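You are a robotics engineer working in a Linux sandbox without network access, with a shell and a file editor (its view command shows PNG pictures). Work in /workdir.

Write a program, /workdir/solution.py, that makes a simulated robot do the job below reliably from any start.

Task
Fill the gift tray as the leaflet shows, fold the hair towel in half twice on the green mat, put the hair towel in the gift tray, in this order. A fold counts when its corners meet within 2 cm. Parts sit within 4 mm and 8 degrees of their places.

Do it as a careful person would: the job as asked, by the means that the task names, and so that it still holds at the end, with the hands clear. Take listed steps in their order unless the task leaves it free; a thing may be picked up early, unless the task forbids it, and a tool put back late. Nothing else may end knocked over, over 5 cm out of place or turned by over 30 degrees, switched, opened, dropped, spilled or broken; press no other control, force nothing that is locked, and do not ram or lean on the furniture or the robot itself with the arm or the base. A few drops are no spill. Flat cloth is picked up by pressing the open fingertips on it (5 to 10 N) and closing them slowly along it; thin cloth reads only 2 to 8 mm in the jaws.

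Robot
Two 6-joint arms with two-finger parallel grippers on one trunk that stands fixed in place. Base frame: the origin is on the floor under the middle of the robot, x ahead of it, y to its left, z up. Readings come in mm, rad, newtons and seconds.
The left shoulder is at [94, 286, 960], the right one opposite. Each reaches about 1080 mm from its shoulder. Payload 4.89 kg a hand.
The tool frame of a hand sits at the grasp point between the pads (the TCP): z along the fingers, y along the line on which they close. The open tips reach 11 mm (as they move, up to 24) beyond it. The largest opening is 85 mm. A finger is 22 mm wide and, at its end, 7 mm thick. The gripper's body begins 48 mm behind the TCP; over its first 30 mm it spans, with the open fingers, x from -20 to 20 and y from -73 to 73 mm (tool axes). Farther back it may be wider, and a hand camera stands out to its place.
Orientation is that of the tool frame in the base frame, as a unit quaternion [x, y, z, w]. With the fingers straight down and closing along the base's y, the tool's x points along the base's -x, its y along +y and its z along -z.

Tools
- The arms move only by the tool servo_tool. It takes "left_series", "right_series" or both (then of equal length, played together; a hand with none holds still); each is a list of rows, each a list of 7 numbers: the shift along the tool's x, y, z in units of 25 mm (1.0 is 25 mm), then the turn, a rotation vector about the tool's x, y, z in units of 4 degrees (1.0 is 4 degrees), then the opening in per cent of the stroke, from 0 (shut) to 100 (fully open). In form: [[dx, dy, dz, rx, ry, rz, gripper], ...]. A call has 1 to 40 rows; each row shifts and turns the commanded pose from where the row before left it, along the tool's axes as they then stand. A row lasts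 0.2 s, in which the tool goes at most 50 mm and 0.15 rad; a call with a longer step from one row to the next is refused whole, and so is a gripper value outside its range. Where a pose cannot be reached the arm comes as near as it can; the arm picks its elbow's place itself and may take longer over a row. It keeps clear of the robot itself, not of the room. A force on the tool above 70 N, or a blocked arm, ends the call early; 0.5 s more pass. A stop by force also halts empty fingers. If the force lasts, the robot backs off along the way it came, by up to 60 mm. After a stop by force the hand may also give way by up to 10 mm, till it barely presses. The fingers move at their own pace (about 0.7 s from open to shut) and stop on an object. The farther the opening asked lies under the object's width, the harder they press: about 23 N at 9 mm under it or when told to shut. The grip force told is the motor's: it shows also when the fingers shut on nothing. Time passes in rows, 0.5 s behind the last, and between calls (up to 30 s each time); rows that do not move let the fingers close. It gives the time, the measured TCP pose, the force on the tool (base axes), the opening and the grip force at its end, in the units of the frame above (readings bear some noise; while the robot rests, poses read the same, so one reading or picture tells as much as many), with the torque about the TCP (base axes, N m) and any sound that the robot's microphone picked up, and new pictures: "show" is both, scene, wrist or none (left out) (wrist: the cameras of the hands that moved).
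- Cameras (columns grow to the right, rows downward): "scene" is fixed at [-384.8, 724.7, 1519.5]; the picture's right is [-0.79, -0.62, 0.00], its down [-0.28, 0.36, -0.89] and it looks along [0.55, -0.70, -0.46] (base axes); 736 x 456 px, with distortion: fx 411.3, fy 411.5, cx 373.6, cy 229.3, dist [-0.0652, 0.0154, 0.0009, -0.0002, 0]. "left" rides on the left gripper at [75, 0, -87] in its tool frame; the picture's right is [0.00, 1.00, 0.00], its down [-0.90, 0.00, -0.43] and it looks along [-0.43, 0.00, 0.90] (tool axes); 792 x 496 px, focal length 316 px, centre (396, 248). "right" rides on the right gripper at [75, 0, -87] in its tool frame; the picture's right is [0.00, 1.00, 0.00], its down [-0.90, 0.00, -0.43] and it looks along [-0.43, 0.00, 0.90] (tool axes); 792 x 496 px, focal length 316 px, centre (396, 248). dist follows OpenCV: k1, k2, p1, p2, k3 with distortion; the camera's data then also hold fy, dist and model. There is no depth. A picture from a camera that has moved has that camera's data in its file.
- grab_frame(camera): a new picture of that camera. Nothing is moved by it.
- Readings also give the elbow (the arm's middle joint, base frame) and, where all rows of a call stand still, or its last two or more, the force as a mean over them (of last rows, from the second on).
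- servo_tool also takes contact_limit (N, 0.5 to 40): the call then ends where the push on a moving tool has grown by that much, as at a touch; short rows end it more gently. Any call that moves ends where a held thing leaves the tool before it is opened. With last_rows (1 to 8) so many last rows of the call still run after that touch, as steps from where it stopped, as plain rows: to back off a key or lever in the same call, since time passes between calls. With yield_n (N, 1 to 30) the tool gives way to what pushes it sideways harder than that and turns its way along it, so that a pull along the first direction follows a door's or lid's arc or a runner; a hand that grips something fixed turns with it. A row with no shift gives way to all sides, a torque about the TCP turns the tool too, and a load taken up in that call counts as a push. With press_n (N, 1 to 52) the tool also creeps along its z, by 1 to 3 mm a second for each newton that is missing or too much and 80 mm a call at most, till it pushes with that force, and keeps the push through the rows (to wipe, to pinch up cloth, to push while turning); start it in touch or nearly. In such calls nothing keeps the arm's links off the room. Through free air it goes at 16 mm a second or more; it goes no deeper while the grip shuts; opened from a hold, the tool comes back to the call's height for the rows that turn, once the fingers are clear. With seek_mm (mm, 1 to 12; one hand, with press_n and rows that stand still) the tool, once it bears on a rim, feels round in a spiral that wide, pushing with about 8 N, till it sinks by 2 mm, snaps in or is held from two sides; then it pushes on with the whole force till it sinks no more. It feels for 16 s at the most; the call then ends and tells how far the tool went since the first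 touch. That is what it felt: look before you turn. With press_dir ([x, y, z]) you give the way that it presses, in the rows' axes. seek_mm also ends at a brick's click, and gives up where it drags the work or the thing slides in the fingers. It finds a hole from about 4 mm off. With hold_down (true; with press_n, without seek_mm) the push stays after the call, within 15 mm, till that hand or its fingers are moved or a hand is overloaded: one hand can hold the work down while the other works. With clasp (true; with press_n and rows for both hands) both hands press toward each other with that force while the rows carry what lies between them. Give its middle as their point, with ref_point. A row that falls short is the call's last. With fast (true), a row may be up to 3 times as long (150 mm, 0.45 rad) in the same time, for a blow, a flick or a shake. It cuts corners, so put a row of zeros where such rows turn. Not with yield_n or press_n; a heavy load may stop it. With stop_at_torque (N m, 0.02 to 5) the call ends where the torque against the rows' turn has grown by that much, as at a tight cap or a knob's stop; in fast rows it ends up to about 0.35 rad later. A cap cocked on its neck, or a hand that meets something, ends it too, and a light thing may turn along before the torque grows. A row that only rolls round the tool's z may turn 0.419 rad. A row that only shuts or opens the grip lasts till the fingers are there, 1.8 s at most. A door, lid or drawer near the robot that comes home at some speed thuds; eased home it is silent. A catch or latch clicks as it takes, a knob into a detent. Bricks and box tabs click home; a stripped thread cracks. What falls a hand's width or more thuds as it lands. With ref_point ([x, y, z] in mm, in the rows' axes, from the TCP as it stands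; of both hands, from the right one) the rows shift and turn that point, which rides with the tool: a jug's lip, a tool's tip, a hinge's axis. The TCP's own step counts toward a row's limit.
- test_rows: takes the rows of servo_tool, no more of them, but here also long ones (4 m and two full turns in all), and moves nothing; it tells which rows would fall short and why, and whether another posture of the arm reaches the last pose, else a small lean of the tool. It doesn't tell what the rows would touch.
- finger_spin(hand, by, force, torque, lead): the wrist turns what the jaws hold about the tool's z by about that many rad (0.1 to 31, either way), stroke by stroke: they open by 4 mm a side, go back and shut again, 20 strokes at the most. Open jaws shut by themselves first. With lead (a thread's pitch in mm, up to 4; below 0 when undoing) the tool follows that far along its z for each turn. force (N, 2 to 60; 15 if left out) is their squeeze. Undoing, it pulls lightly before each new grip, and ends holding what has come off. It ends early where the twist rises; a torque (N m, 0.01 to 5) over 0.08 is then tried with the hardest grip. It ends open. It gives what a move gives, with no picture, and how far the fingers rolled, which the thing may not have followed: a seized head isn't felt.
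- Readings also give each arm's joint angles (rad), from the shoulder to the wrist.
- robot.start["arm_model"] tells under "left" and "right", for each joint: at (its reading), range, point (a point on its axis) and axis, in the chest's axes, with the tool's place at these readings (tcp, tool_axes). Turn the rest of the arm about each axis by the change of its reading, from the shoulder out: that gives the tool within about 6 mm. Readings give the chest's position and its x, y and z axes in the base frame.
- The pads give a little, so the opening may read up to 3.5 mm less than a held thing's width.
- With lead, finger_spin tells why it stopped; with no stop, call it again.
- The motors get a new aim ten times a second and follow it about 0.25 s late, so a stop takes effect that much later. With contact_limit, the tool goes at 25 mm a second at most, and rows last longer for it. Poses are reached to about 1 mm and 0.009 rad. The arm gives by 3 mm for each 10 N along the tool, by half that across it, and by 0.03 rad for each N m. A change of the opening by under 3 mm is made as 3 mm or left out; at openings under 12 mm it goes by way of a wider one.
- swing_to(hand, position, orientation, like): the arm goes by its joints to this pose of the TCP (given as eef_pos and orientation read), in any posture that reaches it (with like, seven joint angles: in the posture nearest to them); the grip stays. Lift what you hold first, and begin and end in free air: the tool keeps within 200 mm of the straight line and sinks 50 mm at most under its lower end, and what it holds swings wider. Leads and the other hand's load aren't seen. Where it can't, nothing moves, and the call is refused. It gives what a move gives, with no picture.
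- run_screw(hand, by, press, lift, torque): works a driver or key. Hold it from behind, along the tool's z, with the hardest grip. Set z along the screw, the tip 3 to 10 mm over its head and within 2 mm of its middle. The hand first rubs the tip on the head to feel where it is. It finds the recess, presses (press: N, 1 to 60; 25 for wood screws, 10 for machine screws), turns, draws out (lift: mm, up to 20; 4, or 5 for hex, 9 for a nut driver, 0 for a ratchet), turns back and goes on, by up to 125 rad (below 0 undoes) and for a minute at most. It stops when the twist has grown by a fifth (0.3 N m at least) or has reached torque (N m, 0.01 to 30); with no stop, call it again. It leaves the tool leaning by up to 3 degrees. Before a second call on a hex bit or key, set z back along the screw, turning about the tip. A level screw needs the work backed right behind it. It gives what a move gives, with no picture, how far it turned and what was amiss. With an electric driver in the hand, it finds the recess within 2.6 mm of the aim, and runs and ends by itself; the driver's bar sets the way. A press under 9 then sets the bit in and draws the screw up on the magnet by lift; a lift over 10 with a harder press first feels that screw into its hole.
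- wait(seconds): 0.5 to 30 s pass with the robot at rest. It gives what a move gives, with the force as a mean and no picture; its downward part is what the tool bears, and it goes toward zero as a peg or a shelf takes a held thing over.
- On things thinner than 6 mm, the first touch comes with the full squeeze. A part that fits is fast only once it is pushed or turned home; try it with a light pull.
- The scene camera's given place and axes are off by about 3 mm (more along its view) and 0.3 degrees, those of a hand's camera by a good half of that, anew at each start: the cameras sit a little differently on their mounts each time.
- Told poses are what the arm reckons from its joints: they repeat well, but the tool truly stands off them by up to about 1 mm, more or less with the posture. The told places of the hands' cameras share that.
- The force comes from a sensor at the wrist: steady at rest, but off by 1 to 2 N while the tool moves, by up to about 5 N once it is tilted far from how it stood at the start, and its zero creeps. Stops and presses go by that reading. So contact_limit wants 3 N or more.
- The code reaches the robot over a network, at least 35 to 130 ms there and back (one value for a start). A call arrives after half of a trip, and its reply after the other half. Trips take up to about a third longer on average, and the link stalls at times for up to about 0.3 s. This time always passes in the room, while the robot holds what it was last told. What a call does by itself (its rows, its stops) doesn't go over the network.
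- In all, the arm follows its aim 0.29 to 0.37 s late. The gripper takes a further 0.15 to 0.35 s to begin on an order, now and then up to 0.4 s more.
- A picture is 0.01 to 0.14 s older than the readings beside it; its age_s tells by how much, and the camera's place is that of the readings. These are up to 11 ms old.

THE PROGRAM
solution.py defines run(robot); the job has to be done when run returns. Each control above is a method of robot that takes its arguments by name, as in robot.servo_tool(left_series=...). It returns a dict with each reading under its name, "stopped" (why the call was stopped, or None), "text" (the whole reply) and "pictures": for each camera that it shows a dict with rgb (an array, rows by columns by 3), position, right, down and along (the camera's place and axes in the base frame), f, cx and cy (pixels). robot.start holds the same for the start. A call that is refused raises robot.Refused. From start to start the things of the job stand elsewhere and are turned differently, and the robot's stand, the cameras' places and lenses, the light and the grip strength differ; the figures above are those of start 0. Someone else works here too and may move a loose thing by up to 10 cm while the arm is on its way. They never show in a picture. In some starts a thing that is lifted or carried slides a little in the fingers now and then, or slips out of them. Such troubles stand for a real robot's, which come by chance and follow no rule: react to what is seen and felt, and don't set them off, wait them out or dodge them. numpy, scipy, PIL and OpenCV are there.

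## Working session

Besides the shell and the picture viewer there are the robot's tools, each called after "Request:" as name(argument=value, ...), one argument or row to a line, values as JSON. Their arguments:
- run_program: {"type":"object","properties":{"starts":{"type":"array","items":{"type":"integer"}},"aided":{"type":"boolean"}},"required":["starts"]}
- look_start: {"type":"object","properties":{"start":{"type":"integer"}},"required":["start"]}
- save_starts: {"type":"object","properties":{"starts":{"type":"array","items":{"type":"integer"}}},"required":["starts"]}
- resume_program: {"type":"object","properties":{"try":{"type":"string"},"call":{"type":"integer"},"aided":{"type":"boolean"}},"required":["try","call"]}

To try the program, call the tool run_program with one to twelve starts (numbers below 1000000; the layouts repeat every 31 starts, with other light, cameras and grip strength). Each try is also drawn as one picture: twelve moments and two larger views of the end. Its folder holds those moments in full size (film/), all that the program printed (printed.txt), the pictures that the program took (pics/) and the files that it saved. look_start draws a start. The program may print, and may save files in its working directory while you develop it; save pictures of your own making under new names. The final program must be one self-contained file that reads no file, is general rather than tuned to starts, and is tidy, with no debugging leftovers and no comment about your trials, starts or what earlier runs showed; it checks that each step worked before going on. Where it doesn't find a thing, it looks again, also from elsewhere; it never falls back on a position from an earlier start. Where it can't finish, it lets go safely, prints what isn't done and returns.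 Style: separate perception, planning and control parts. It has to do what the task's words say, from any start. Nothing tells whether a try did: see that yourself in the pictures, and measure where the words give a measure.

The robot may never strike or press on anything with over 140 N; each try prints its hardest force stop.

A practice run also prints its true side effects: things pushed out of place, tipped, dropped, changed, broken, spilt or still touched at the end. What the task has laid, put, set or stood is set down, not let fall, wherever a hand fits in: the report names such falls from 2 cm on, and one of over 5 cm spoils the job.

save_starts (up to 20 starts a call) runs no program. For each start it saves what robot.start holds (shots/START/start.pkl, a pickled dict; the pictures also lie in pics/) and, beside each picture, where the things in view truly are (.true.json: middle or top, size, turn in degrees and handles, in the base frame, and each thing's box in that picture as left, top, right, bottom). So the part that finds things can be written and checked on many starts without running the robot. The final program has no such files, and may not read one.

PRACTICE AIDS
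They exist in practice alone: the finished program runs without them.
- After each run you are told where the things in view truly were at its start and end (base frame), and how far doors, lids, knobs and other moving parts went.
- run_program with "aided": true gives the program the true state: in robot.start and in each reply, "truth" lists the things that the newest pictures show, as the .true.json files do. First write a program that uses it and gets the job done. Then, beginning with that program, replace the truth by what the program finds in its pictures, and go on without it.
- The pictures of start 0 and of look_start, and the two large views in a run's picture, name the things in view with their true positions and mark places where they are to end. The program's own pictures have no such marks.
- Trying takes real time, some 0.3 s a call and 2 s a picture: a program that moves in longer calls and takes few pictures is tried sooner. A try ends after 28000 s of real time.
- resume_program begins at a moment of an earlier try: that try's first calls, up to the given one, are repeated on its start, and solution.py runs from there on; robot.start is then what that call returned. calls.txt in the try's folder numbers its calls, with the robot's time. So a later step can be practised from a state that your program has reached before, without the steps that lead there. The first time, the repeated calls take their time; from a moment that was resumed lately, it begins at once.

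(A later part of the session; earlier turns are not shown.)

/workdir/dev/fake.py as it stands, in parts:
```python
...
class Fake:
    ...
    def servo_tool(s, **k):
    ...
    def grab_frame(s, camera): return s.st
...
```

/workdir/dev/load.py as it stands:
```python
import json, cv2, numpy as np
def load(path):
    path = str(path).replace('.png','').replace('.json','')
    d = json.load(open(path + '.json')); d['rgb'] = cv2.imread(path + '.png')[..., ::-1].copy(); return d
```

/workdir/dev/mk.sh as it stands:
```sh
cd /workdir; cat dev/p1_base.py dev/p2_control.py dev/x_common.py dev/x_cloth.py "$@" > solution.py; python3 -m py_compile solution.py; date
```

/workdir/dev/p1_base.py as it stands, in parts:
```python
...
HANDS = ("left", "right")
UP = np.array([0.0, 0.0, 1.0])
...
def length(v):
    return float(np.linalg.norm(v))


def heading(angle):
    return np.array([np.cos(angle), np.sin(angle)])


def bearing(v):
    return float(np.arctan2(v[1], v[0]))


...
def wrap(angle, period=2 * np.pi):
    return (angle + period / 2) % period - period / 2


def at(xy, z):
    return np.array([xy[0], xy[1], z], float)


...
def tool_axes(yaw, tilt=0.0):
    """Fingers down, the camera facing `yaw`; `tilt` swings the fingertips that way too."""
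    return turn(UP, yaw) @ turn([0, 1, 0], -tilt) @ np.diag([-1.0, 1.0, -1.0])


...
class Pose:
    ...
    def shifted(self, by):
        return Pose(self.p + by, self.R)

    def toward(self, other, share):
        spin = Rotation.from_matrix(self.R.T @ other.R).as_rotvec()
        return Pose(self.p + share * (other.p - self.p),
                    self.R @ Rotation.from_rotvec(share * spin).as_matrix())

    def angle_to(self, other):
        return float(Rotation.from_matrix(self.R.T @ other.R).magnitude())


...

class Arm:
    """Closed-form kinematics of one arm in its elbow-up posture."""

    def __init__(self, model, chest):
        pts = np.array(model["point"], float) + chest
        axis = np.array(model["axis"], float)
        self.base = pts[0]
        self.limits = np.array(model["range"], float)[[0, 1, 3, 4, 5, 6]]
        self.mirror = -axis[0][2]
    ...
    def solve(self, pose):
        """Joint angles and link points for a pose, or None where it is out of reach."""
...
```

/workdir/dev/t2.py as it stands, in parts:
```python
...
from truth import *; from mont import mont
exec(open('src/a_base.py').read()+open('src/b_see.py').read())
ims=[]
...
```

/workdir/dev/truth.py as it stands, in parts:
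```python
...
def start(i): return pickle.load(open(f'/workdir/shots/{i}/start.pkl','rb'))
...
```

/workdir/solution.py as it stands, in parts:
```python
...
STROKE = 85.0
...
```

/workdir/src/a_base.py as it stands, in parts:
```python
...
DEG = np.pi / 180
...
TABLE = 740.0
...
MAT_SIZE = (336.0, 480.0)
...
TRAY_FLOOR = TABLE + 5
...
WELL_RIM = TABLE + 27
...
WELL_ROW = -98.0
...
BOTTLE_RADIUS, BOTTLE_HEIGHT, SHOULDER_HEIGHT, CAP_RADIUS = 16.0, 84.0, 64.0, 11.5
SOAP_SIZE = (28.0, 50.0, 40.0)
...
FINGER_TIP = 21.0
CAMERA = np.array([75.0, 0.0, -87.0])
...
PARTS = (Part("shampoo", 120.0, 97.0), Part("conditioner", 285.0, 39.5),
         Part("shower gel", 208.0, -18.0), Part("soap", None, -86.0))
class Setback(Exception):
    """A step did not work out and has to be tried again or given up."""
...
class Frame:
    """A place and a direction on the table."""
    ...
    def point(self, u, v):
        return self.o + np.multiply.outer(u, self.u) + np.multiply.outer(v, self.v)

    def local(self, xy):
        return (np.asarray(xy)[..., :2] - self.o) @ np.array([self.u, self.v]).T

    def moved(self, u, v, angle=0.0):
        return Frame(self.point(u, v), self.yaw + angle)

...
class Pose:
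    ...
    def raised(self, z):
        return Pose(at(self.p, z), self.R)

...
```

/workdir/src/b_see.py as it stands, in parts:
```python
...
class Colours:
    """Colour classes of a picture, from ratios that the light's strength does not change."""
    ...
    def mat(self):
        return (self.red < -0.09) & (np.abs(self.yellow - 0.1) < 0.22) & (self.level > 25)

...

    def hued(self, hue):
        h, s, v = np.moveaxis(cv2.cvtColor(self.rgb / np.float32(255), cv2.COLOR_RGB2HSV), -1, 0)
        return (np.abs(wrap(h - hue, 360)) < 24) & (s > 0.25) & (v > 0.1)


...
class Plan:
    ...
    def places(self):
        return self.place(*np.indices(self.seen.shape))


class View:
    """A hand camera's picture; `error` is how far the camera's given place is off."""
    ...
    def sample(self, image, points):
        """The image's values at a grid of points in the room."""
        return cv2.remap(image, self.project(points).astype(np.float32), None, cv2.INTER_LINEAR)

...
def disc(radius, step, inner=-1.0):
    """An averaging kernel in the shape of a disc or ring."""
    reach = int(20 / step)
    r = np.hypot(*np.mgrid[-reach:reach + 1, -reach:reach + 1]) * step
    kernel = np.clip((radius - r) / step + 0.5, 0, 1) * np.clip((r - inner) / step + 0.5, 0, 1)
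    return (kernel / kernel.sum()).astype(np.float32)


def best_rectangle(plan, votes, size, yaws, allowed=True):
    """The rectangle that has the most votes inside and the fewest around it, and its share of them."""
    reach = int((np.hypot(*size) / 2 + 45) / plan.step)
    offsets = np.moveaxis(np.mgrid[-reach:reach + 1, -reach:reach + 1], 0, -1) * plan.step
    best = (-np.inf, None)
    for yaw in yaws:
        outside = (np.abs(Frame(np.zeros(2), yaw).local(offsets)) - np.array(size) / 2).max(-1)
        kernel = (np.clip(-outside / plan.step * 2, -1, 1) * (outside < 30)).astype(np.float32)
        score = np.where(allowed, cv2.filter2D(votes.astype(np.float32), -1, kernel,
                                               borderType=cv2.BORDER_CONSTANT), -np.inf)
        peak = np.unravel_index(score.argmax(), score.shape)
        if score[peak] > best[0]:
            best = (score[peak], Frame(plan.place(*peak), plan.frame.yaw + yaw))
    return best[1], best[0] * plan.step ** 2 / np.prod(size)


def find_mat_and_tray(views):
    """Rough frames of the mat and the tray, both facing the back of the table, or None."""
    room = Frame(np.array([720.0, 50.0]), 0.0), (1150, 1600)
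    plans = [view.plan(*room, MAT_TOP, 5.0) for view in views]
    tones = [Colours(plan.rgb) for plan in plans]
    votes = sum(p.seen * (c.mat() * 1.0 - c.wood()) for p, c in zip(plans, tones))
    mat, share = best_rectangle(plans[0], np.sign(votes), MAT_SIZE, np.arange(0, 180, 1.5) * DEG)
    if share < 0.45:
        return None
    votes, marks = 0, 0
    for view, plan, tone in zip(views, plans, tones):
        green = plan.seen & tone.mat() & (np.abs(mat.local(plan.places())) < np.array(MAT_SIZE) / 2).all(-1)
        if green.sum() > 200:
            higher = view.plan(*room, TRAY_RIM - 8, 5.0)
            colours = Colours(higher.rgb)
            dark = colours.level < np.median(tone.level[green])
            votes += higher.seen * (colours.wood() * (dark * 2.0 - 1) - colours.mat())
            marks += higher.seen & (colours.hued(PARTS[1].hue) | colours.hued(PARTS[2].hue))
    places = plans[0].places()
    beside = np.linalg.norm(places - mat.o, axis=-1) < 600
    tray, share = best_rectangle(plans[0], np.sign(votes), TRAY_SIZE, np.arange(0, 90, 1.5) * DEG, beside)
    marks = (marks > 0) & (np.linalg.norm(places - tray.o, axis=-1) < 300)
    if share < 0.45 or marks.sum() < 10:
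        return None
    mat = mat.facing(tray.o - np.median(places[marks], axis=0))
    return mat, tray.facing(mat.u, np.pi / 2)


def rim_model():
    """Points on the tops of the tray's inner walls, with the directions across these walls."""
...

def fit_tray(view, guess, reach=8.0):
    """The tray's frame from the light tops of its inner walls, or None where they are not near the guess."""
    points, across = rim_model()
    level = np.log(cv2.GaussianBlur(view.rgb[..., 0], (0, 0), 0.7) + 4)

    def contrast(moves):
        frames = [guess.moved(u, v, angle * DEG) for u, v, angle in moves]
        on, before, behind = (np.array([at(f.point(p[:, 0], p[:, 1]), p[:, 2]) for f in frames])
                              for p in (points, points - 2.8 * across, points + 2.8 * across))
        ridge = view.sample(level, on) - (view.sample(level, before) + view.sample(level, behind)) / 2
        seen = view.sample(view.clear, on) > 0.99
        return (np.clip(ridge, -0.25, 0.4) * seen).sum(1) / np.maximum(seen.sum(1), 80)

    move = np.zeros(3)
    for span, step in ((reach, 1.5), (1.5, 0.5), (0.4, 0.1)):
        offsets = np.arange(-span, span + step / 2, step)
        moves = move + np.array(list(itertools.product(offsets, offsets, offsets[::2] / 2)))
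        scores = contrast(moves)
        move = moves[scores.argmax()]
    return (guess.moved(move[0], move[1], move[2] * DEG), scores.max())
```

View /workdir/view/a.png

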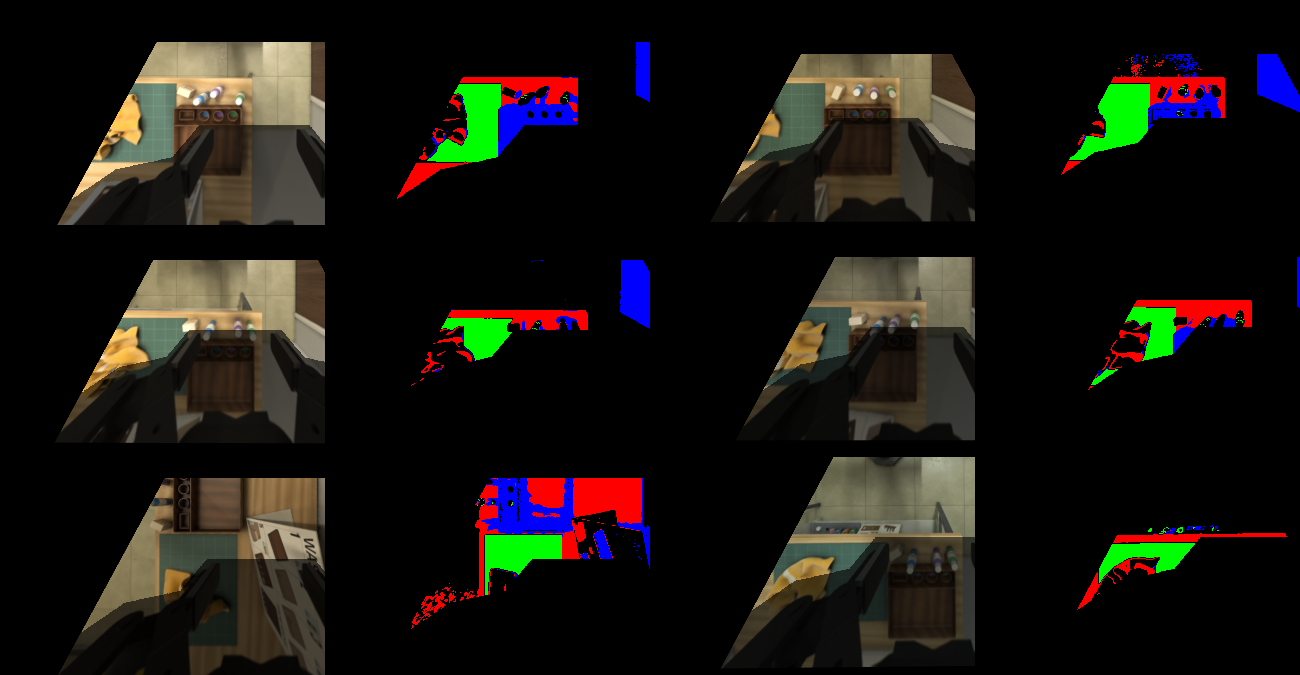

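```bash
cd /workdir && python3 - <<'E'
s=open('src/b_see.py').read()
s=s[:s.index('def fit_tray')]
s=s.replace('''def best_rectangle(plan, votes, size, yaws, allowed=True):''','''def best_rectangle(plan, votes, size, yaws, border, allowed=True):''')
s=s.replace("reach = int((np.hypot(*size) / 2 + 45) / plan.step)","reach = int((np.hypot(*size) / 2 + 1.5 * border) / plan.step)").replace("(outside < 30)","(outside < border)")
s=s.replace("np.arange(0, 180, 1.5) * DEG)","np.arange(0, 180, 1.5) * DEG, 30)").replace("np.arange(0, 90, 1.5) * DEG, beside)","np.arange(0, 90, 1.5) * DEG, 20, beside)")
s=s.replace("dark = colours.level < np.median(tone.level[green])","dark = colours.level < 1.1 * np.median(tone.level[green])")
s=s.replace('''    def hued(self, hue):''','''    def pale(self):
        return (self.red > -0.13) & (self.red + self.yellow < 0.42) & (self.yellow > -0.1) & (self.level > 90)

    def hued(self, hue):''')
s+='''def match(view, image, guess, probes, reach, angle):
    """Shift and turn a pattern to where the image is brightest on its first probes against the others."""
    level = np.log(cv2.GaussianBlur(image, (0, 0), 0.7) + 4)

    def contrast(moves):
        frames = [guess.moved(*move) for move in moves]
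        on, *off = (np.array([at(f.point(p[:, 0], p[:, 1]), p[:, 2]) for f in frames]) for p in probes)
        step = view.sample(level, on) - np.mean([view.sample(level, p) for p in off], axis=0)
        seen = view.sample(view.clear, on) > 0.99
        return (0.4 * np.tanh(step / 0.4) * seen).sum(1) / np.maximum(seen.sum(1), 0.4 * seen.shape[1])

    move, spans = np.zeros(3), np.array([reach, reach, angle])
    for counts in ((int(1.5 * reach) | 1,) * 2 + (9,), (7, 7, 7), (7, 7, 7)):
        axes = [np.unique(np.linspace(-span, span, count)) for span, count in zip(spans, counts)]
        moves = move + np.array(list(itertools.product(*axes)))
        scores = contrast(moves)
        move, spans = moves[scores.argmax()], spans * 2 / (np.array(counts) - 1)
    return guess.moved(*move), float(scores.max())


def fit_tray(view, guess, reach=6.0):
    """The tray's frame from the light tops of its inner walls, or None where they are not near the guess."""
    points, across = rim_model()
    tray, score = match(view, view.rgb[..., 0], guess, (points, points - 2.8 * across, points + 2.8 * across),
                        reach, 0.4 * reach * DEG)
    note('tray', round(score, 2))
    return tray if score > 0.12 else None


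def find_bottle(view, hue, around, size, foot):
    """Where a bottle of this hue stands: a white cap over a coloured shoulder."""
    step = 1.0
    caps = view.plan(around, size, foot + BOTTLE_HEIGHT, step)
    white = np.log(caps.rgb.min(-1) + 4)
    standing_out = cv2.filter2D(white, -1, disc(CAP_RADIUS - 1, step) - disc(CAP_RADIUS + 4, step, CAP_RADIUS + 1))
    capped = cv2.filter2D(Colours(caps.rgb).pale() * np.float32(caps.seen), -1, disc(CAP_RADIUS - 2, step))
    colour = Colours(view.plan(around, size, foot + SHOULDER_HEIGHT, step).rgb).hued(hue)
    ringed = cv2.filter2D(np.float32(colour), -1, disc(BOTTLE_RADIUS - 0.5, step, CAP_RADIUS + 1.5))
    score = np.clip(standing_out, 0, None) * ringed * (capped > 0.8)
    peak = np.unravel_index(score.argmax(), score.shape)
    note('bottle', round(float(standing_out[peak]), 2), round(float(ringed[peak]), 2))
    if score[peak] < 0.08:
        return None
    ring = heading(np.arange(0, 360, 10) * DEG).T
    probes = [at((CAP_RADIUS + side) * ring, foot + BOTTLE_HEIGHT) for side in (-1.5, 1.5)]
    return match(view, view.rgb.min(-1), Frame(caps.place(*peak), 0.0), probes, 2.5, 0.0)[0]


def find_soap(view, around, size, foot):
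    """The frame of the standing soap's pale top, u across it."""
    top = foot + SOAP_SIZE[2]
    plan = view.plan(around, size, top, 1.5)
    colours = Colours(plan.rgb)
    cream = colours.pale() & (colours.level > 0.65 * np.percentile(colours.level[plan.seen], 99.5))
    soap, share = best_rectangle(plan, plan.seen * (cream * 2.0 - 1), SOAP_SIZE[:2], np.arange(0, 180, 6) * DEG, 6)
    note('soap', round(share, 2))
    if share < 1.0:
        return None
    probes = [[], []]
    for axis, side, share in itertools.product(np.eye(2), (-1, 1), np.linspace(-0.4, 0.4, 10)):
        edge = (side * axis / 2 + share * axis[::-1]) * SOAP_SIZE[:2]
        probes[0].append(edge - 1.5 * side * axis)
        probes[1].append(edge + 1.5 * side * axis)
    return match(view, view.rgb[..., 2], soap, [at(p, top) for p in probes], 3.5, 6 * DEG)[0]


def find_part(view, part, around, size, foot=TABLE):
    if part.hue is None:
        return find_soap(view, around, size, foot)
    return find_bottle(view, part.hue, around, size, foot)


'''
open('src/b_see.py','w').write(s)
a=open('dev/p1_base.py').read(); arm=a[a.index('class Arm:'):].rstrip()
open('src/d_plan.py','w').write('''# ================================================================ planning

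ROW_TIME = 0.2
ROW_TURN = 0.14
SAFE = TABLE + 140


'''+arm+'''


class Room:
    """Tells which poses the arms reach clear of each other and of the leaflets and wall behind the mat."""

    RADII = np.array([42, 42, 42, 42, 42, 38, 25, 25, 12.0])
    GAP = 10.0

    def __init__(self, start):
        self.arms = {h: Arm(start["arm_model"][h], np.array(start["chest position"])) for h in HANDS}
        self.mat = None
        self.leaflet_foot = MAT_SIZE[0] / 2 + 60

    def body(self, hand, pose):
        """Points along the forearm, wrist, gripper and camera, or None where the pose cannot be taken."""
        arm = self.arms[hand]
        joints, link = arm.solve(pose) or (None, None)
        if link is None or joints[2] < 0.25 or (np.abs(joints - arm.limits.mean(1)) + 0.06
                                                 > np.ptp(arm.limits, axis=1) / 2).any():
            return None
        inward, nape = link["side"] * np.sign(arm.wrist_offset), link["centre"] - 100 * link["neck"]
        z = pose.R[:, 2]
        tool = pose.p + np.array([[0, 0, -140], [0, 0, -70], [0, 30, -50], [0, -30, -50], [30, 0, -100],
                                  [75, 0, -95], [0, 0, -40], [0, 0, 10]]) @ pose.R.T
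        ends = np.vstack([link["elbow"], link["wrist"], link["wrist"] - 35 * inward, link["wrist"] + 60 * inward,
                          link["wrist"], nape, nape - 35 * link["neck"], link["centre"],
                          link["centre"] - 35 * z, link["centre"] + 100 * z, tool]).reshape(-1, 2, 1, 3)
        points = ends[:, 0] + np.linspace(0, 1, 10)[:, None] * (ends[:, 1] - ends[:, 0])
        if self.mat is not None:
            height = points[..., 2] - self.RADII[:, None] - TABLE
            limit = np.where(height < 280, self.leaflet_foot + 0.45 * np.maximum(height, 0), 440)
            if (self.mat.local(points)[..., 0] + self.RADII[:, None] > limit).any():
                return None
        return points

    def allows(self, poses):
        bodies = [self.body(hand, pose) for hand, pose in poses.items()]
        if any(body is None for body in bodies):
            return False
        if len(bodies) == 1:
            return True
        apart = np.linalg.norm(bodies[0][:, None, :, None] - bodies[1][None, :, None, :], axis=-1).min((2, 3))
        return bool((apart - self.RADII[:, None] - self.RADII).min() > self.GAP)

    def allows_tracks(self, tracks, resting=None):
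        return all(self.allows({**(resting or {}), **dict(zip(tracks, poses))}) for poses in zip(*tracks.values()))

    def rest(self, hand):
        """A pose out of the other hand's way."""
        side = np.sign(self.arms[hand].base[1])
        poses = [Pose(np.array([480.0, side * y, TABLE + 340]), tool_axes(0.0)) for y in (460, 380, 300, 220)]
        return next((pose for pose in poses if self.allows({hand: pose})), poses[-1])


def make_tracks(ways, speed, eased=False):
    """One pose a row through each hand's waypoints, in step; `eased` starts and stops gently."""
    legs = max(len(way) for way in ways.values()) - 1
    ways = {h: list(way) + [way[-1]] * (legs + 1 - len(way)) for h, way in ways.items()}
    rows = np.array([max(max(length(w[k + 1].p - w[k].p) / (speed * ROW_TIME), w[k].angle_to(w[k + 1]) / ROW_TURN)
                         for w in ways.values()) for k in range(legs)])
    if eased:
        pace = np.convolve(np.ones(max(1, int(np.ceil(rows.sum())))), np.hanning(6)[1:-1])
        times = np.cumsum(pace) / pace.sum() * rows.sum()
    else:
        rows = np.ceil(rows - 1e-3)
        times = np.arange(max(1, rows.sum())) + 1
    stations = np.interp(times, np.r_[0, np.cumsum(rows + 1e-9)], np.arange(legs + 1))
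    stations = [(min(int(s), legs - 1), s) for s in stations]
    return {h: [way[k].toward(way[k + 1], s - k) for k, s in stations] for h, way in ways.items()}


def overhead_way(start, *goals):
    """Up, across above everything that stands on the table, and down."""
    return [start] + [pose.raised(max(pose.p[2], SAFE)) for pose in (start, *goals)] + [goals[-1]]


def viewpoint(target, height, yaw, slant=0.0, lead=0.0):
    """The pose whose camera sees a point from a height, `slant` off the vertical and `lead` off the fingers' line."""
    axes = tool_axes(yaw, slant - lead)
    return Pose(at(target - heading(yaw) * height * np.tan(slant), TABLE + height) - axes @ CAMERA, axes)


def finger_room(xy, yaw, opening, obstacles):
    """How far the open fingers at a place stay from the other parts."""
    gaps = [25.0]
    for u, v in np.abs(Frame(xy, yaw).local(np.reshape(obstacles, (-1, 2)))):
        gaps.append(np.hypot(max(u - 12, 0), max(v - opening / 2 - 22, 0)) - BOTTLE_RADIUS)
    return min(gaps)


''')
open('src/e_control.py','w').write('''# ================================================================= control

class Hands:
    """Turns poses in the base frame into servo rows and keeps the latest readings."""

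    GIVE = 0.3  # mm that the arm yields along the tool for each newton

    def __init__(self, robot, room):
        self.robot, self.room = robot, room
        self.reply = robot.start
        self.aim = {h: self.pose(h) for h in HANDS}
        self.jaws = {h: min(self.opening(h), STROKE) for h in HANDS}
        self.camera_error = {h: np.zeros(3) for h in HANDS}

    def pose(self, hand):
        return Pose(np.array(self.reply[hand + "_eef_pos"], float),
                    Rotation.from_quat(self.reply[hand + "_orientation"]).as_matrix())

    def opening(self, hand):
        return float(self.reply[hand + "_opening"])

    def force(self, hand):
        return np.array(self.reply[hand + "_wrist_force"], float)

    def view(self, hand):
        picture = self.robot.grab_frame(camera=hand)["pictures"][hand]
        return View(picture, self.opening(hand), self.pose(hand).R @ self.camera_error[hand])

    def rows(self, hand, poses, openings):
        rows, now = [], self.aim[hand]
        for pose, opening in zip(poses, openings):
            shift = now.R.T @ (pose.p - now.p) / 25.0
            spin = Rotation.from_matrix(now.R.T @ pose.R).as_rotvec(degrees=True) / 4.0
            rows.append([float(v) for v in (*shift, *spin, np.clip(opening / STROKE * 100, 0, 100))])
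            now = pose
        return rows

    def play(self, tracks, jaws=None, **options):
        """Run the tracks, with one opening or one for each row in `jaws`; False if they were stopped."""
        if not self.room.allows_tracks(tracks, self.aim):
            raise Setback("the arms cannot take that way")
        count = len(next(iter(tracks.values())))
        jaws = {h: np.broadcast_to((jaws or {}).get(h, self.jaws[h]), count) for h in tracks}
        for first in range(0, count, 40):
            part = slice(first, first + 40)
            series = {h + "_series": self.rows(h, tracks[h][part], jaws[h][part]) for h in tracks}
            self.reply = self.robot.servo_tool(**series, **options)
            for hand in tracks:
                aim, now = tracks[hand][part][-1], self.pose(hand)
                if "press_n" in options:
                    aim = now.shifted(self.GIVE * options["press_n"] * now.R[:, 2])
                elif self.reply["stopped"] or length(aim.p - now.p) > 2.5 or aim.angle_to(now) > 0.02:
                    aim = now
                self.aim[hand], self.jaws[hand] = aim, float(jaws[hand][part][-1])
            if self.reply["stopped"]:
                return False
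        return True

    def tracks(self, ways, speed, eased=False):
        return make_tracks({h: [self.aim[h], *way] for h, way in ways.items()}, speed, eased)

    def move(self, ways, speed=240.0, jaws=None, eased=False, **options):
        """Go through each hand's waypoints; anything that stops the hands on the way is a setback."""
        if not self.play(self.tracks(ways, speed, eased), jaws, **options):
            raise Setback(self.reply["stopped"])

    def feel(self, hand, goal, limit, speed=25.0):
        """Go toward a pose till the hand meets something; True if it did."""
        return not self.play(self.tracks({hand: [goal]}, speed), contact_limit=limit)

    def set_jaws(self, openings, rows=1, rest=2):
        """Change the openings over so many rows, with the hands at rest."""
        jaws = {h: np.r_[np.linspace(self.jaws[h], v, rows + 1)[1:], [v] * rest] for h, v in openings.items()}
        return self.play({h: [self.aim[h]] * (rows + rest) for h in openings}, jaws)

    def route(self, goals):
        """Tracks that bring hands to their goals, a hand without one out of the way; None if there are none."""
        rests = {h: self.room.rest(h) for h in HANDS}
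        direct = {h: [goal] for h, goal in goals.items()}
        by_rest = {h: [rests[h], goal] for h, goal in goals.items()}
        parking = {h: [rests[h]] for h in HANDS}
        in_turn = {h: [self.aim[h], goals[h]] if h in goals else [rests[h]] for h in HANDS}
        for stops in (direct, {**parking, **direct}, in_turn, by_rest, {**parking, **by_rest}):
            tracks = make_tracks({h: overhead_way(self.aim[h], *way) for h, way in stops.items()}, 240.0)
            if self.room.allows_tracks(tracks, self.aim):
                return tracks
        return None

    def travel(self, choices, jaws=None):
        """Go to the first of the given sets of goals that can be reached, and return it."""
        for goals in choices:
            tracks = self.route(goals) if self.room.allows(goals) else None
            if tracks:
                if not self.play(tracks, jaws):
                    raise Setback(self.reply["stopped"])
                return goals
        raise Setback("no way to get there")

    def look(self, target, height, yaws, hands=HANDS, slants=(0, 10, 20, 30, 40), lead=12.0):
        """A view of a point on the table, as straight from above as the arms allow."""
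        near = sorted(hands, key=lambda h: length(self.room.arms[h].base[:2] - target))
        choices = [{h: viewpoint(target, height, yaw, slant * DEG, lead * DEG)}
                   for slant in slants for h in near for yaw in yaws]
        hand, = self.travel(choices)
        return self.view(hand)


''')
open('src/f_tray.py','w').write('''# ================================================================= the job

class Bench:
    """What is known about where the mat and the tray are."""

    def __init__(self, hands):
        self.hands = hands
        self.mat = self.tray = None

    def survey(self):
        """Find the mat and the tray from high above, tilting the cameras further where they are not seen."""
        hands, views = self.hands, []
        for height, tilt in ((440, 12), (480, 30), (480, -10)):
            goals = {h: Pose(at(hands.aim[h].p, TABLE + height), tool_axes(0.0, tilt * DEG)) for h in HANDS}
            near = {h: goal.toward(hands.room.rest(h).raised(goal.p[2]), 0.5) for h, goal in goals.items()}
            hands.travel([goals, near], jaws=dict.fromkeys(HANDS, 0.0))
            views += [hands.view(h) for h in HANDS]
            found = find_mat_and_tray(views)
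            if found:
                self.mat, self.tray = found
                hands.room.mat = self.mat
                return
        raise Setback("the mat and the tray are not to be seen")

    def look_at_tray(self, hands=HANDS):
        """A view of the tray's front row and the parts before it, which also brings the tray's frame up to date."""
        for attempt in range(3):
            tray = self.tray
            view = self.hands.look(tray.point(WELL_ROW - 10, 0), 340, tray.yaw + np.array([0, 2, 1, -1]) * 90 * DEG, hands)
            tray = fit_tray(view, tray, 18.0)
            if tray:
                self.tray = tray
                return view
            self.survey()
        raise Setback("the tray is not to be seen")


class Filler:
    """Puts the bottles and the soap into the tray's front row."""

    LOOK_HEIGHT = 255.0

    def __init__(self, hands, bench):
        self.hands, self.bench = hands, bench
        self.hand = None
        self.places = {}

    def fill(self):
        self.take_stock()
        self.choose_hand()
        self.calibrate()
        for part in PARTS:
            retry(self.hands, 5, lambda: self.put_in(part))

    def take_stock(self):
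        view = self.bench.look_at_tray()
        for part in PARTS:
            self.places[part] = find_part(view, part, self.bench.tray.moved(WELL_ROW, 0), (360, 560))

    def choose_hand(self):
        """The hand whose base is nearest to the farthest of the places to be reached."""
        tray, arms = self.bench.tray, self.hands.room.arms
        ends = tray.point(WELL_ROW, np.array([-150, 150]))
        self.hand = min(HANDS, key=lambda h: np.linalg.norm(ends - arms[h].base[:2], axis=1).max())

    def seat(self, part):
        return self.bench.tray.moved(WELL_ROW, part.seat)

    def look_down(self, xy, yaws):
        return self.hands.look(xy, self.LOOK_HEIGHT, yaws, [self.hand], slants=(0, 8, 16), lead=0.0)

    def calibrate(self):
        """Find the camera's offset on its mount: it changes sides when the row is seen with the hand turned round."""
        hands, middle = self.hands, self.bench.tray.point(WELL_ROW, 0)
        seen = []
        for side in (1, -1):
            view = self.look_down(middle, [self.bench.tray.yaw + side * (90 - k) * DEG for k in (0, 20, 40, -20)])
            tray = fit_tray(view, self.bench.tray, 9.0)
            if tray:
                seen.append((hands.pose(self.hand).R, tray.point(WELL_ROW, 0)))
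        if len(seen) == 2 and length(seen[0][1] - seen[1][1]) < 12:
            (first, here), (second, there) = seen
            hands.camera_error[self.hand][:2] += np.linalg.lstsq((first - second)[:2, :2], here - there, rcond=None)[0]
        note('camera error', hands.camera_error[self.hand].round(2))

    def along_row(self):
        """The two ways to hold the hand across the row, the one nearer to its present turn first."""
        facing = bearing(-self.hands.aim[self.hand].R[:, 0])
        return sorted(self.bench.tray.yaw + np.array([90, -90]) * DEG, key=lambda yaw: abs(wrap(yaw - facing)))

    def put_in(self, part):
        place = self.locate(part)
        if self.is_seated(part, place):
            return
        self.pick(part, place)
        self.insert(part)
        seat = self.seat(part)
        self.places[part] = find_part(self.look_down(seat.o, self.along_row()), part, seat, (120, 120), TRAY_FLOOR)
        if not self.is_seated(part, self.places[part]):
            raise Setback(f"the {part.name} does not sit in its place")

    def is_seated(self, part, place):
        seat = self.seat(part)
        note('seated?', place and seat.local(place.o).round(1))
        return (place is not None and length(place.o - seat.o) < 4
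                and (part.hue is not None or abs(wrap(place.yaw - seat.yaw, np.pi)) < 8 * DEG))

    def locate(self, part):
        """The part's place as seen from straight above it."""
        for attempt in range(5):
            known = self.places[part]
            if known:
                place = find_part(self.look_down(known.o, self.along_row()), part, known, (240, 240))
                self.places[part] = place
                if place and length(place.o - known.o) < 12:
                    return place
            if not self.places[part]:
                self.take_stock()
        raise Setback(f"the {part.name} is not to be seen")

    def pick(self, part, place):
        hands, hand = self.hands, self.hand
        if part.hue is None:
            width, grip = SOAP_SIZE[0], TABLE + SOAP_SIZE[2] - 14 + FINGER_TIP
            yaws = place.yaw + np.array([90, -90]) * DEG
        else:
            width, grip = 2 * BOTTLE_RADIUS, TABLE + BOTTLE_HEIGHT - 24
            yaws = self.along_row()[0] + np.arange(-180, 180, 15) * DEG
        opening = width + 16
        others = [p.o for other, p in self.places.items() if p and other is not part and other.hue is not None]
        yaws = sorted(yaws, key=lambda yaw: abs(wrap(yaw - self.along_row()[0]))
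                      - min(finger_room(place.o, yaw, opening, others), 10))
        above = hands.travel([{hand: Pose(at(place.o, grip + 65), tool_axes(yaw))} for yaw in yaws], {hand: opening})[hand]
        hands.view(hand)
        hands.move({hand: [above.raised(grip + 40)]})
        if hands.feel(hand, above.raised(grip), 6):
            raise Setback(f"the fingers met something above the {part.name}")
        hands.set_jaws({hand: width - 12}, rows=3, rest=3)
        note('grip', hands.opening(hand))
        if abs(hands.opening(hand) - width + 1.5) > 4:
            raise Setback(f"the {part.name} is not in the jaws")
        self.hang = grip - TABLE
        hands.move({hand: [above.raised(TABLE + 105 + self.hang)]}, 150)

    def insert(self, part):
        hands, hand = self.hands, self.hand
        view = self.look_down(self.seat(part).o, self.along_row())
        tray = fit_tray(view, self.bench.tray)
        if not tray:
            raise Setback("the tray has moved")
        self.bench.tray = tray
        down = Pose(at(self.seat(part).o, TRAY_FLOOR + self.hang), tool_axes(self.along_row()[0]))
        hands.move({hand: [down.raised(hands.aim[hand].p[2]), down.raised(WELL_RIM + self.hang + 10)]}, 150)
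        hands.view(hand)
        hands.feel(hand, down.shifted([0, 0, -3]), 4)
        note('down', (hands.pose(hand).p - down.p).round(1), hands.force(hand), hands.opening(hand))
        hands.set_jaws({hand: hands.opening(hand) + 12}, rows=2)
        hands.move({hand: [hands.aim[hand].raised(SAFE)]}, 150)


''')
open('src/h_run.py','w').write('''def retry(hands, times, step):
    """Run a step till it works; between tries the hands let go and rise."""
    for left in reversed(range(times)):
        try:
            return step()
        except Setback as setback:
            note('SETBACK', setback)
            let_go(hands)
            if not left:
                raise


def let_go(hands):
    for hand in HANDS:
        if hands.aim[hand].p[2] < SAFE:
            hands.set_jaws({hand: hands.opening(hand) + 12})
            hands.move({hand: [hands.aim[hand].raised(SAFE)]}, 100)


def run(robot):
    hands = Hands(robot, Room(robot.start))
    bench = Bench(hands)
    bench.survey()
    Filler(hands, bench).fill()
''')
E
cat > dev/note.py <<'E'


def note(*a): print(*a)
E
cat > dev/b.sh <<'E'
# build solution.py from src/ (+ dev/note.py + extra debug files)
cd /workdir; cat src/*.py dev/note.py "$@" > solution.py; python3 -m py_compile solution.py; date
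E
cat > dev/x1.py <<'E'
def run(robot):
    hands = Hands(robot, Room(robot.start)); bench = Bench(hands); bench.survey()
    print('mat', bench.mat.o, round(bench.mat.yaw / DEG), 'tray', bench.tray.o, round(bench.tray.yaw / DEG))
    try: Filler(hands, bench).fill()
    except Setback as e: print('GAVE UP', e)
    hands.jaws = dict.fromkeys(HANDS, 0.0)
    hands.look(bench.mat.point(10, -50), 400, bench.mat.yaw + np.array([0, -1, 1]) * 90 * DEG)
E
bash dev/b.sh dev/x1.py; python3 - <<'E'
import sys; sys.path.insert(0,'dev')
from load import *
exec(open('solution.py').read())
v=View(load('runs/004_start0/pics/001_left'),85); g=Frame(np.array([830.,235]),0)
print(fit_tray(v,g.moved(8,-6,0.03),18))
for p in PARTS: print(p.name, find_part(v,p,g.moved(-98,0),(360,560)))
E
```

```text
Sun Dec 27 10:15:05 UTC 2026
tray 0.36
Frame(o=array([830.96467092, 232.63676205]), yaw=np.float64(-0.008397243543875256))
bottle 0.64 0.46
shampoo Frame(o=array([655.5       , 361.11111111]), yaw=np.float64(0.0))
bottle 0.79 0.33
conditioner Frame(o=array([632.16666667, 276.61111111]), yaw=np.float64(0.0))
bottle 0.93 0.52
shower gel Frame(o=array([656.5       , 219.77777778]), yaw=np.float64(0.0))
soap 1.63
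soap Frame(o=array([637.10526768, 144.84182464]), yaw=np.float64(2.7343491614577826))
```

Request:
run_program(
  starts=[1,17,20,28],
  aided=true,
)

```text
start 1: the program ran to its end; ended at 111 s after 79 calls; force stops 0; side effects: none; picture: runs/030_start1/film.png
truly, at the start (base frame, mm): mini shampoo middle [714.0, 299.0, 782.0], turned 91.0 degrees; mini conditioner middle [701.0, 216.0, 782.0], turned -80.0 degrees; mini shower gel middle [664.0, 279.0, 782.0], turned -3.0 degrees; wrapped soap middle [698.0, 83.0, 760.0], turned -158.0 degrees; hair towel middle [853.0, -282.0, 763.0], its own corners [[838.0, -298.0, 745.0], [966.0, -384.0, 747.0], [918.0, -146.0, 745.0], [731.0, -173.0, 745.0]], 34% lying open; green mat top [825.0, -205.0, 742.0], turned -90.0 degrees; gift tray top [914.0, 185.0, 745.0], turned 180.0 degrees; gift tray middle [880.0, 185.0, 757.0], turned 180.0 degrees
truly, at the end (base frame, mm): mini conditioner middle [781.0, 225.0, 787.0], turned -80.0 degrees; mini shower gel middle [781.0, 166.0, 787.0], turned -2.0 degrees; wrapped soap middle [781.0, 95.0, 765.0], turned -180.0 degrees; hair towel middle [853.0, -282.0, 763.0], its own corners [[838.0, -298.0, 745.0], [966.0, -384.0, 747.0], [918.0, -146.0, 745.0], [731.0, -173.0, 745.0]], 34% lying open; green mat top [825.0, -205.0, 742.0], turned -90.0 degrees; gift tray top [914.0, 185.0, 745.0], turned 180.0 degrees; gift tray middle [880.0, 185.0, 757.0], turned 180.0 degrees; red mailer left inner wall middle [783.0, -611.0, 741.0], turned to -0.0 degrees (shut 90.0, open 0.0); gift leaflet middle [1182.0, -159.0, 873.0], turned -91.0 degrees
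truly, parts that move: red mailer left inner wall turns from 90 (shut) to 0 (open) degrees: -0 at the start, -0 to -0 on the way, -0 at the end; red mailer left wall top turns from 90 (shut) to 0 (open) degrees: -0 at the start, -0 to -0 on the way, -0 at the end
mat [ 822.5 -207.5] 0 tray [887.5 172.5] 1
tray 0.31
bottle 0.43 0.55
bottle 0.92 0.47
bottle 1.08 0.59
soap 1.32
tray 0.37
tray 0.36
camera error [-1.5  -1.33  0.  ]
bottle 0.93 0.8
seated? [-67.6  19.9]
grip 31.5
tray 0.3
down [0.6 0.  0.8] [0.1 0.2 0.4] 31.5
bottle 1.29 0.93
seated? [ 0.2 -0.2]
bottle 0.84 0.63
seated? [-79.8  -9.9]
grip 31.5
tray 0.3
down [-0.3  0.4 -0.3] [ 0.2 -0.1  0.6] 31.5
bottle 1.31 0.81
seated? [-1.6  0.5]
bottle 0.72 0.75
seated? [-117.2  110.6]
grip 32.1
tray 0.32
down [ 0.2 -0.5  0.5] [-0.2  0.1  1. ] 32.1
bottle 1.44 0.97
seated? [-0.2  0.9]
soap 1.49
seated? [-83.4 -14.2]
grip 27.9
tray 0.3
down [0.  0.5 0.1] [ 0.7 -0.5  1.1] 27.9
soap 1.57
seated? [-0.9  1.2]

start 17: the program ran to its end; ended at 116 s after 86 calls; force stops 0; side effects: none; picture: runs/030_start17/film.png
truly, at the start (base frame, mm): mini shampoo middle [328.0, -40.0, 782.0], turned 164.0 degrees; mini conditioner middle [441.0, -79.0, 782.0], turned 117.0 degrees; mini shower gel middle [508.0, -54.0, 782.0], turned 59.0 degrees; wrapped soap middle [574.0, -64.0, 760.0], turned -1.0 degrees; hair towel middle [955.0, 61.0, 763.0], its own corners [[966.0, 45.0, 745.0], [1069.0, 152.0, 746.0], [835.0, 145.0, 745.0], [810.0, -13.0, 745.0]], 34% lying open; green mat top [855.0, 75.0, 742.0], turned 0.0 degrees; gift tray top [465.0, 164.0, 745.0], turned -90.0 degrees; gift leaflet middle [760.0, 409.0, 873.0], turned -4.0 degrees; gift tray middle [465.0, 130.0, 757.0], turned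 -90.0 degrees
truly, at the end (base frame, mm): mini shampoo middle [367.0, 31.0, 787.0], turned 165.0 degrees; mini conditioner middle [441.0, -79.0, 782.0], turned 117.0 degrees; mini shower gel middle [508.0, -54.0, 782.0], turned 59.0 degrees; wrapped soap middle [574.0, -64.0, 760.0], turned -1.0 degrees; hair towel middle [955.0, 61.0, 763.0], its own corners [[966.0, 45.0, 745.0], [1069.0, 152.0, 746.0], [835.0, 145.0, 745.0], [810.0, -13.0, 745.0]], 34% lying open; green mat top [855.0, 75.0, 742.0], turned 0.0 degrees; gift tray top [465.0, 164.0, 745.0], turned -90.0 degrees; gift leaflet middle [760.0, 409.0, 873.0], turned -4.0 degrees
mat [852.5  77.5] 90 tray [477.5 132.5] 92
tray 0.16
bottle 0.87 0.48
bottle 0.77 0.24
bottle 1.37 0.5
soap 0.99
tray 0.36
tray 0.37
camera error [-0.02  0.2   0.  ]
bottle 1.01 0.25
seated? [-72.6  39.9]
grip 31.6
tray 0.29
down [0.1 0.2 0.4] [0.2 0.2 1.4] 31.6
bottle 1.48 0.29
seated? [-0.1  0.1]
bottle 0.73 0.0
tray 0.3
bottle 1.5 0.39
bottle -0.0 0.0
bottle 0.81 0.44
soap 1.3
tray 0.3
bottle 1.47 0.39
bottle -0.0 0.0
bottle 0.8 0.44
soap 1.37
tray 0.3
bottle 1.47 0.4
bottle -0.0 0.0
bottle 0.8 0.43
soap 1.39
tray 0.3
bottle 1.47 0.39
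bottle -0.0 0.0
bottle 0.8 0.43
soap 1.4
tray 0.3
bottle 1.47 0.4
bottle -0.0 0.0
bottle 0.81 0.43
soap 1.37
SETBACK the conditioner is not to be seen
tray 0.3
bottle 1.47 0.39
bottle -0.0 0.0
bottle 0.8 0.44
soap 1.39
tray 0.3
bottle 1.47 0.39
bottle -0.0 0.0
bottle 0.8 0.44
soap 1.38
tray 0.3
bottle 1.48 0.38
bottle -0.0 0.0
bottle 0.8 0.43
soap 1.38
tray 0.3
bottle 1.46 0.39
bottle -0.0 0.0
bottle 0.8 0.44
soap 1.39
tray 0.3
bottle 1.48 0.41
bottle -0.0 0.0
bottle 0.81 0.45
soap 1.32
SETBACK the conditioner is not to be seen
tray 0.3
bottle 1.47 0.39
bottle -0.0 0.0
bottle 0.8 0.44
soap 1.39
tray 0.3
bottle 1.47 0.39
bottle -0.0 0.0
bottle 0.8 0.44
soap 1.38
tray 0.3
bottle 1.47 0.4
bottle -0.0 0.0
bottle 0.8 0.44
soap 1.38
tray 0.3
bottle 1.47 0.39
bottle -0.0 0.0
bottle 0.8 0.45
soap 1.38
tray 0.3
bottle 1.46 0.39
bottle -0.0 0.0
bottle 0.8 0.44
soap 1.39
SETBACK the conditioner is not to be seen
tray 0.3
bottle 1.47 0.4
bottle -0.0 0.0
bottle 0.8 0.44
soap 1.38
tray 0.3
bottle 1.47 0.39
bottle -0.0 0.0
bottle 0.8 0.44
soap 1.38
tray 0.3
bottle 1.48 0.4
bottle -0.0 0.0
bottle 0.81 0.45
soap 1.35
tray 0.3
bottle 1.47 0.4
bottle -0.0 0.0
bottle 0.8 0.43
soap 1.38
tray 0.3
bottle 1.47 0.37
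bottle -0.0 0.0
bottle 0.8 0.44
soap 1.37
SETBACK the conditioner is not to be seen
tray 0.3
bottle 1.47 0.4
bottle -0.0 0.0
bottle 0.8 0.43
soap 1.39
tray 0.3
bottle 1.46 0.4
bottle -0.0 0.0
bottle 0.8 0.43
soap 1.4
tray 0.3
bottle 1.47 0.4
bottle -0.0 0.0
bottle 0.81 0.44
soap 1.37
tray 0.3
bottle 1.47 0.38
bottle -0.0 0.0
bottle 0.8 0.44
soap 1.38
tray 0.3
bottle 1.47 0.4
bottle -0.0 0.0
bottle 0.8 0.44
soap 1.38
SETBACK the conditioner is not to be seen
GAVE UP the conditioner is not to be seen

start 20: the program ran to its end; ended at 156 s after 109 calls; force stops 0; side effects: none; picture: runs/030_start20/film.png
truly, at the start (base frame, mm): mini shampoo middle [406.0, -67.0, 782.0], turned 59.0 degrees; mini conditioner middle [504.0, -160.0, 782.0], turned -127.0 degrees; mini shower gel middle [465.0, -96.0, 782.0], turned -148.0 degrees; wrapped soap middle [433.0, -138.0, 760.0], turned 39.0 degrees; hair towel middle [829.0, -282.0, 761.0], its own corners [[833.0, -297.0, 745.0], [980.0, -239.0, 747.0], [751.0, -161.0, 745.0], [660.0, -291.0, 745.0]], 36% lying open; green mat top [799.0, -269.0, 742.0], turned -45.0 degrees; gift tray top [586.0, 70.0, 745.0], turned -135.0 degrees; gift tray middle [562.0, 46.0, 757.0], turned -135.0 degrees; gift leaflet middle [944.0, 92.0, 873.0], turned -49.0 degrees
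truly, at the end (base frame, mm): mini shampoo middle [425.0, 46.0, 787.0], turned 57.0 degrees; mini conditioner middle [465.0, 6.0, 787.0], turned -127.0 degrees; mini shower gel middle [508.0, -36.0, 787.0], turned -146.0 degrees; wrapped soap middle [558.0, -86.0, 765.0], turned 45.0 degrees; hair towel middle [829.0, -282.0, 761.0], its own corners [[833.0, -297.0, 745.0], [980.0, -239.0, 747.0], [751.0, -161.0, 745.0], [660.0, -291.0, 745.0]], 36% lying open; green mat top [799.0, -269.0, 742.0], turned -45.0 degrees; gift tray top [587.0, 72.0, 745.0], turned -135.0 degrees; gift leaflet middle [944.0, 92.0, 873.0], turned -49.0 degrees
mat [ 797.5 -267.5] 45 tray [577.5  47.5] 45
tray 0.29
bottle 0.76 0.51
bottle 0.69 0.48
bottle 1.27 0.64
soap 1.09
tray 0.36
tray 0.33
camera error [2.17 0.5  0.  ]
bottle 0.95 0.72
seated? [-88.7 -67.4]
grip 31.4
SETBACK stopped in row 2 (right hand): the held thing left the tool; the commanded pose is now the measured one
bottle 1.33 0.6
bottle 1.03 0.8
seated? [-59.7 -68.9]
grip 31.1
tray 0.27
down [0.4 0.1 4.9] [0.  0.7 1.5] 31.1
bottle 1.26 0.87
seated? [ 0.1 -0.5]
bottle 0.75 0.4
seated? [ -89.  -145.7]
grip 31.4
tray 0.3
down [-0.1  0.2 -0.3] [ 0.4 -0.3  0.9] 31.4
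bottle 1.15 0.61
seated? [0.1 0.5]
bottle 0.86 0.89
seated? [-70.6 -14.4]
grip 31.4
tray 0.29
down [-0.2  0.3  3.9] [-0.2  0.1  1.1] 31.1
bottle 1.16 0.95
seated? [-0.3  0.7]
soap 1.69
seated? [-123.3   48.3]
grip 15.5
SETBACK the soap is not in the jaws
soap 1.52
soap 1.67
seated? [-69.1  27.2]
SETBACK the fingers met something above the soap
soap 1.71
seated? [-69.   27.3]
grip 28.1
tray 0.32
down [ 0.6 -0.7 -0.1] [0.5 0.  0.8] 28.1
soap 1.65
seated? [ 0.  -1.3]

start 28: the program ran to its end; ended at 110 s after 79 calls; force stops 0; side effects: none; picture: runs/030_start28/film.png
truly, at the start (base frame, mm): mini shampoo middle [688.0, 602.0, 782.0], turned -22.0 degrees; mini conditioner middle [694.0, 546.0, 782.0], turned -84.0 degrees; mini shower gel middle [698.0, 449.0, 782.0], turned -9.0 degrees; wrapped soap middle [680.0, 381.0, 760.0], turned -148.0 degrees; hair towel middle [825.0, -13.0, 765.0], its own corners [[812.0, -43.0, 745.0], [932.0, -115.0, 749.0], [907.0, 42.0, 745.0], [717.0, 118.0, 747.0]], 31% lying open; green mat top [825.0, 95.0, 742.0], turned -90.0 degrees; gift tray top [914.0, 485.0, 745.0], turned 180.0 degrees
truly, at the end (base frame, mm): mini shampoo middle [779.0, 583.0, 787.0], turned -16.0 degrees; mini conditioner middle [779.0, 524.0, 787.0], turned -83.0 degrees; mini shower gel middle [780.0, 466.0, 787.0], turned -15.0 degrees; wrapped soap middle [780.0, 395.0, 765.0], turned -180.0 degrees; hair towel middle [825.0, -13.0, 765.0], its own corners [[812.0, -43.0, 745.0], [932.0, -115.0, 749.0], [907.0, 42.0, 745.0], [717.0, 118.0, 747.0]], 31% lying open; green mat top [825.0, 95.0, 742.0], turned -90.0 degrees; gift tray top [912.0, 485.0, 745.0], turned -180.0 degrees
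mat [827.5  97.5] 2 tray [882.5 487.5] 2
tray 0.32
bottle 0.66 0.65
bottle 0.72 0.47
bottle 0.75 0.61
soap 1.47
tray 0.37
tray 0.36
camera error [-2.08  0.83  0.  ]
bottle 0.89 0.84
seated? [-94.7  21.1]
grip 31.9
tray 0.3
down [0.1 0.4 6.5] [ 0.6 -0.2  1.3] 31.5
bottle 1.28 0.9
seated? [-0.8  0.1]
bottle 0.73 0.61
seated? [-87.   19.6]
grip 31.5
tray 0.33
down [0.4 0.1 0.2] [0.6 0.  0.7] 31.5
bottle 1.21 0.82
seated? [-0.5 -0.2]
bottle 0.82 0.91
seated? [-83.1 -17.2]
grip 31.5
tray 0.33
down [-0.6  0.8 18.6] [ 0.5  0.3 -0.9] 31.5
bottle 1.34 0.93
seated? [-0.1  0.8]
soap 1.46
seated? [-101.   -15.7]
grip 28.1
tray 0.3
down [ 1.3 -0.4 14.6] [ 0.5  0.2 -0.9] 28.1
soap 1.58
seated? [0.6 0. ]
```

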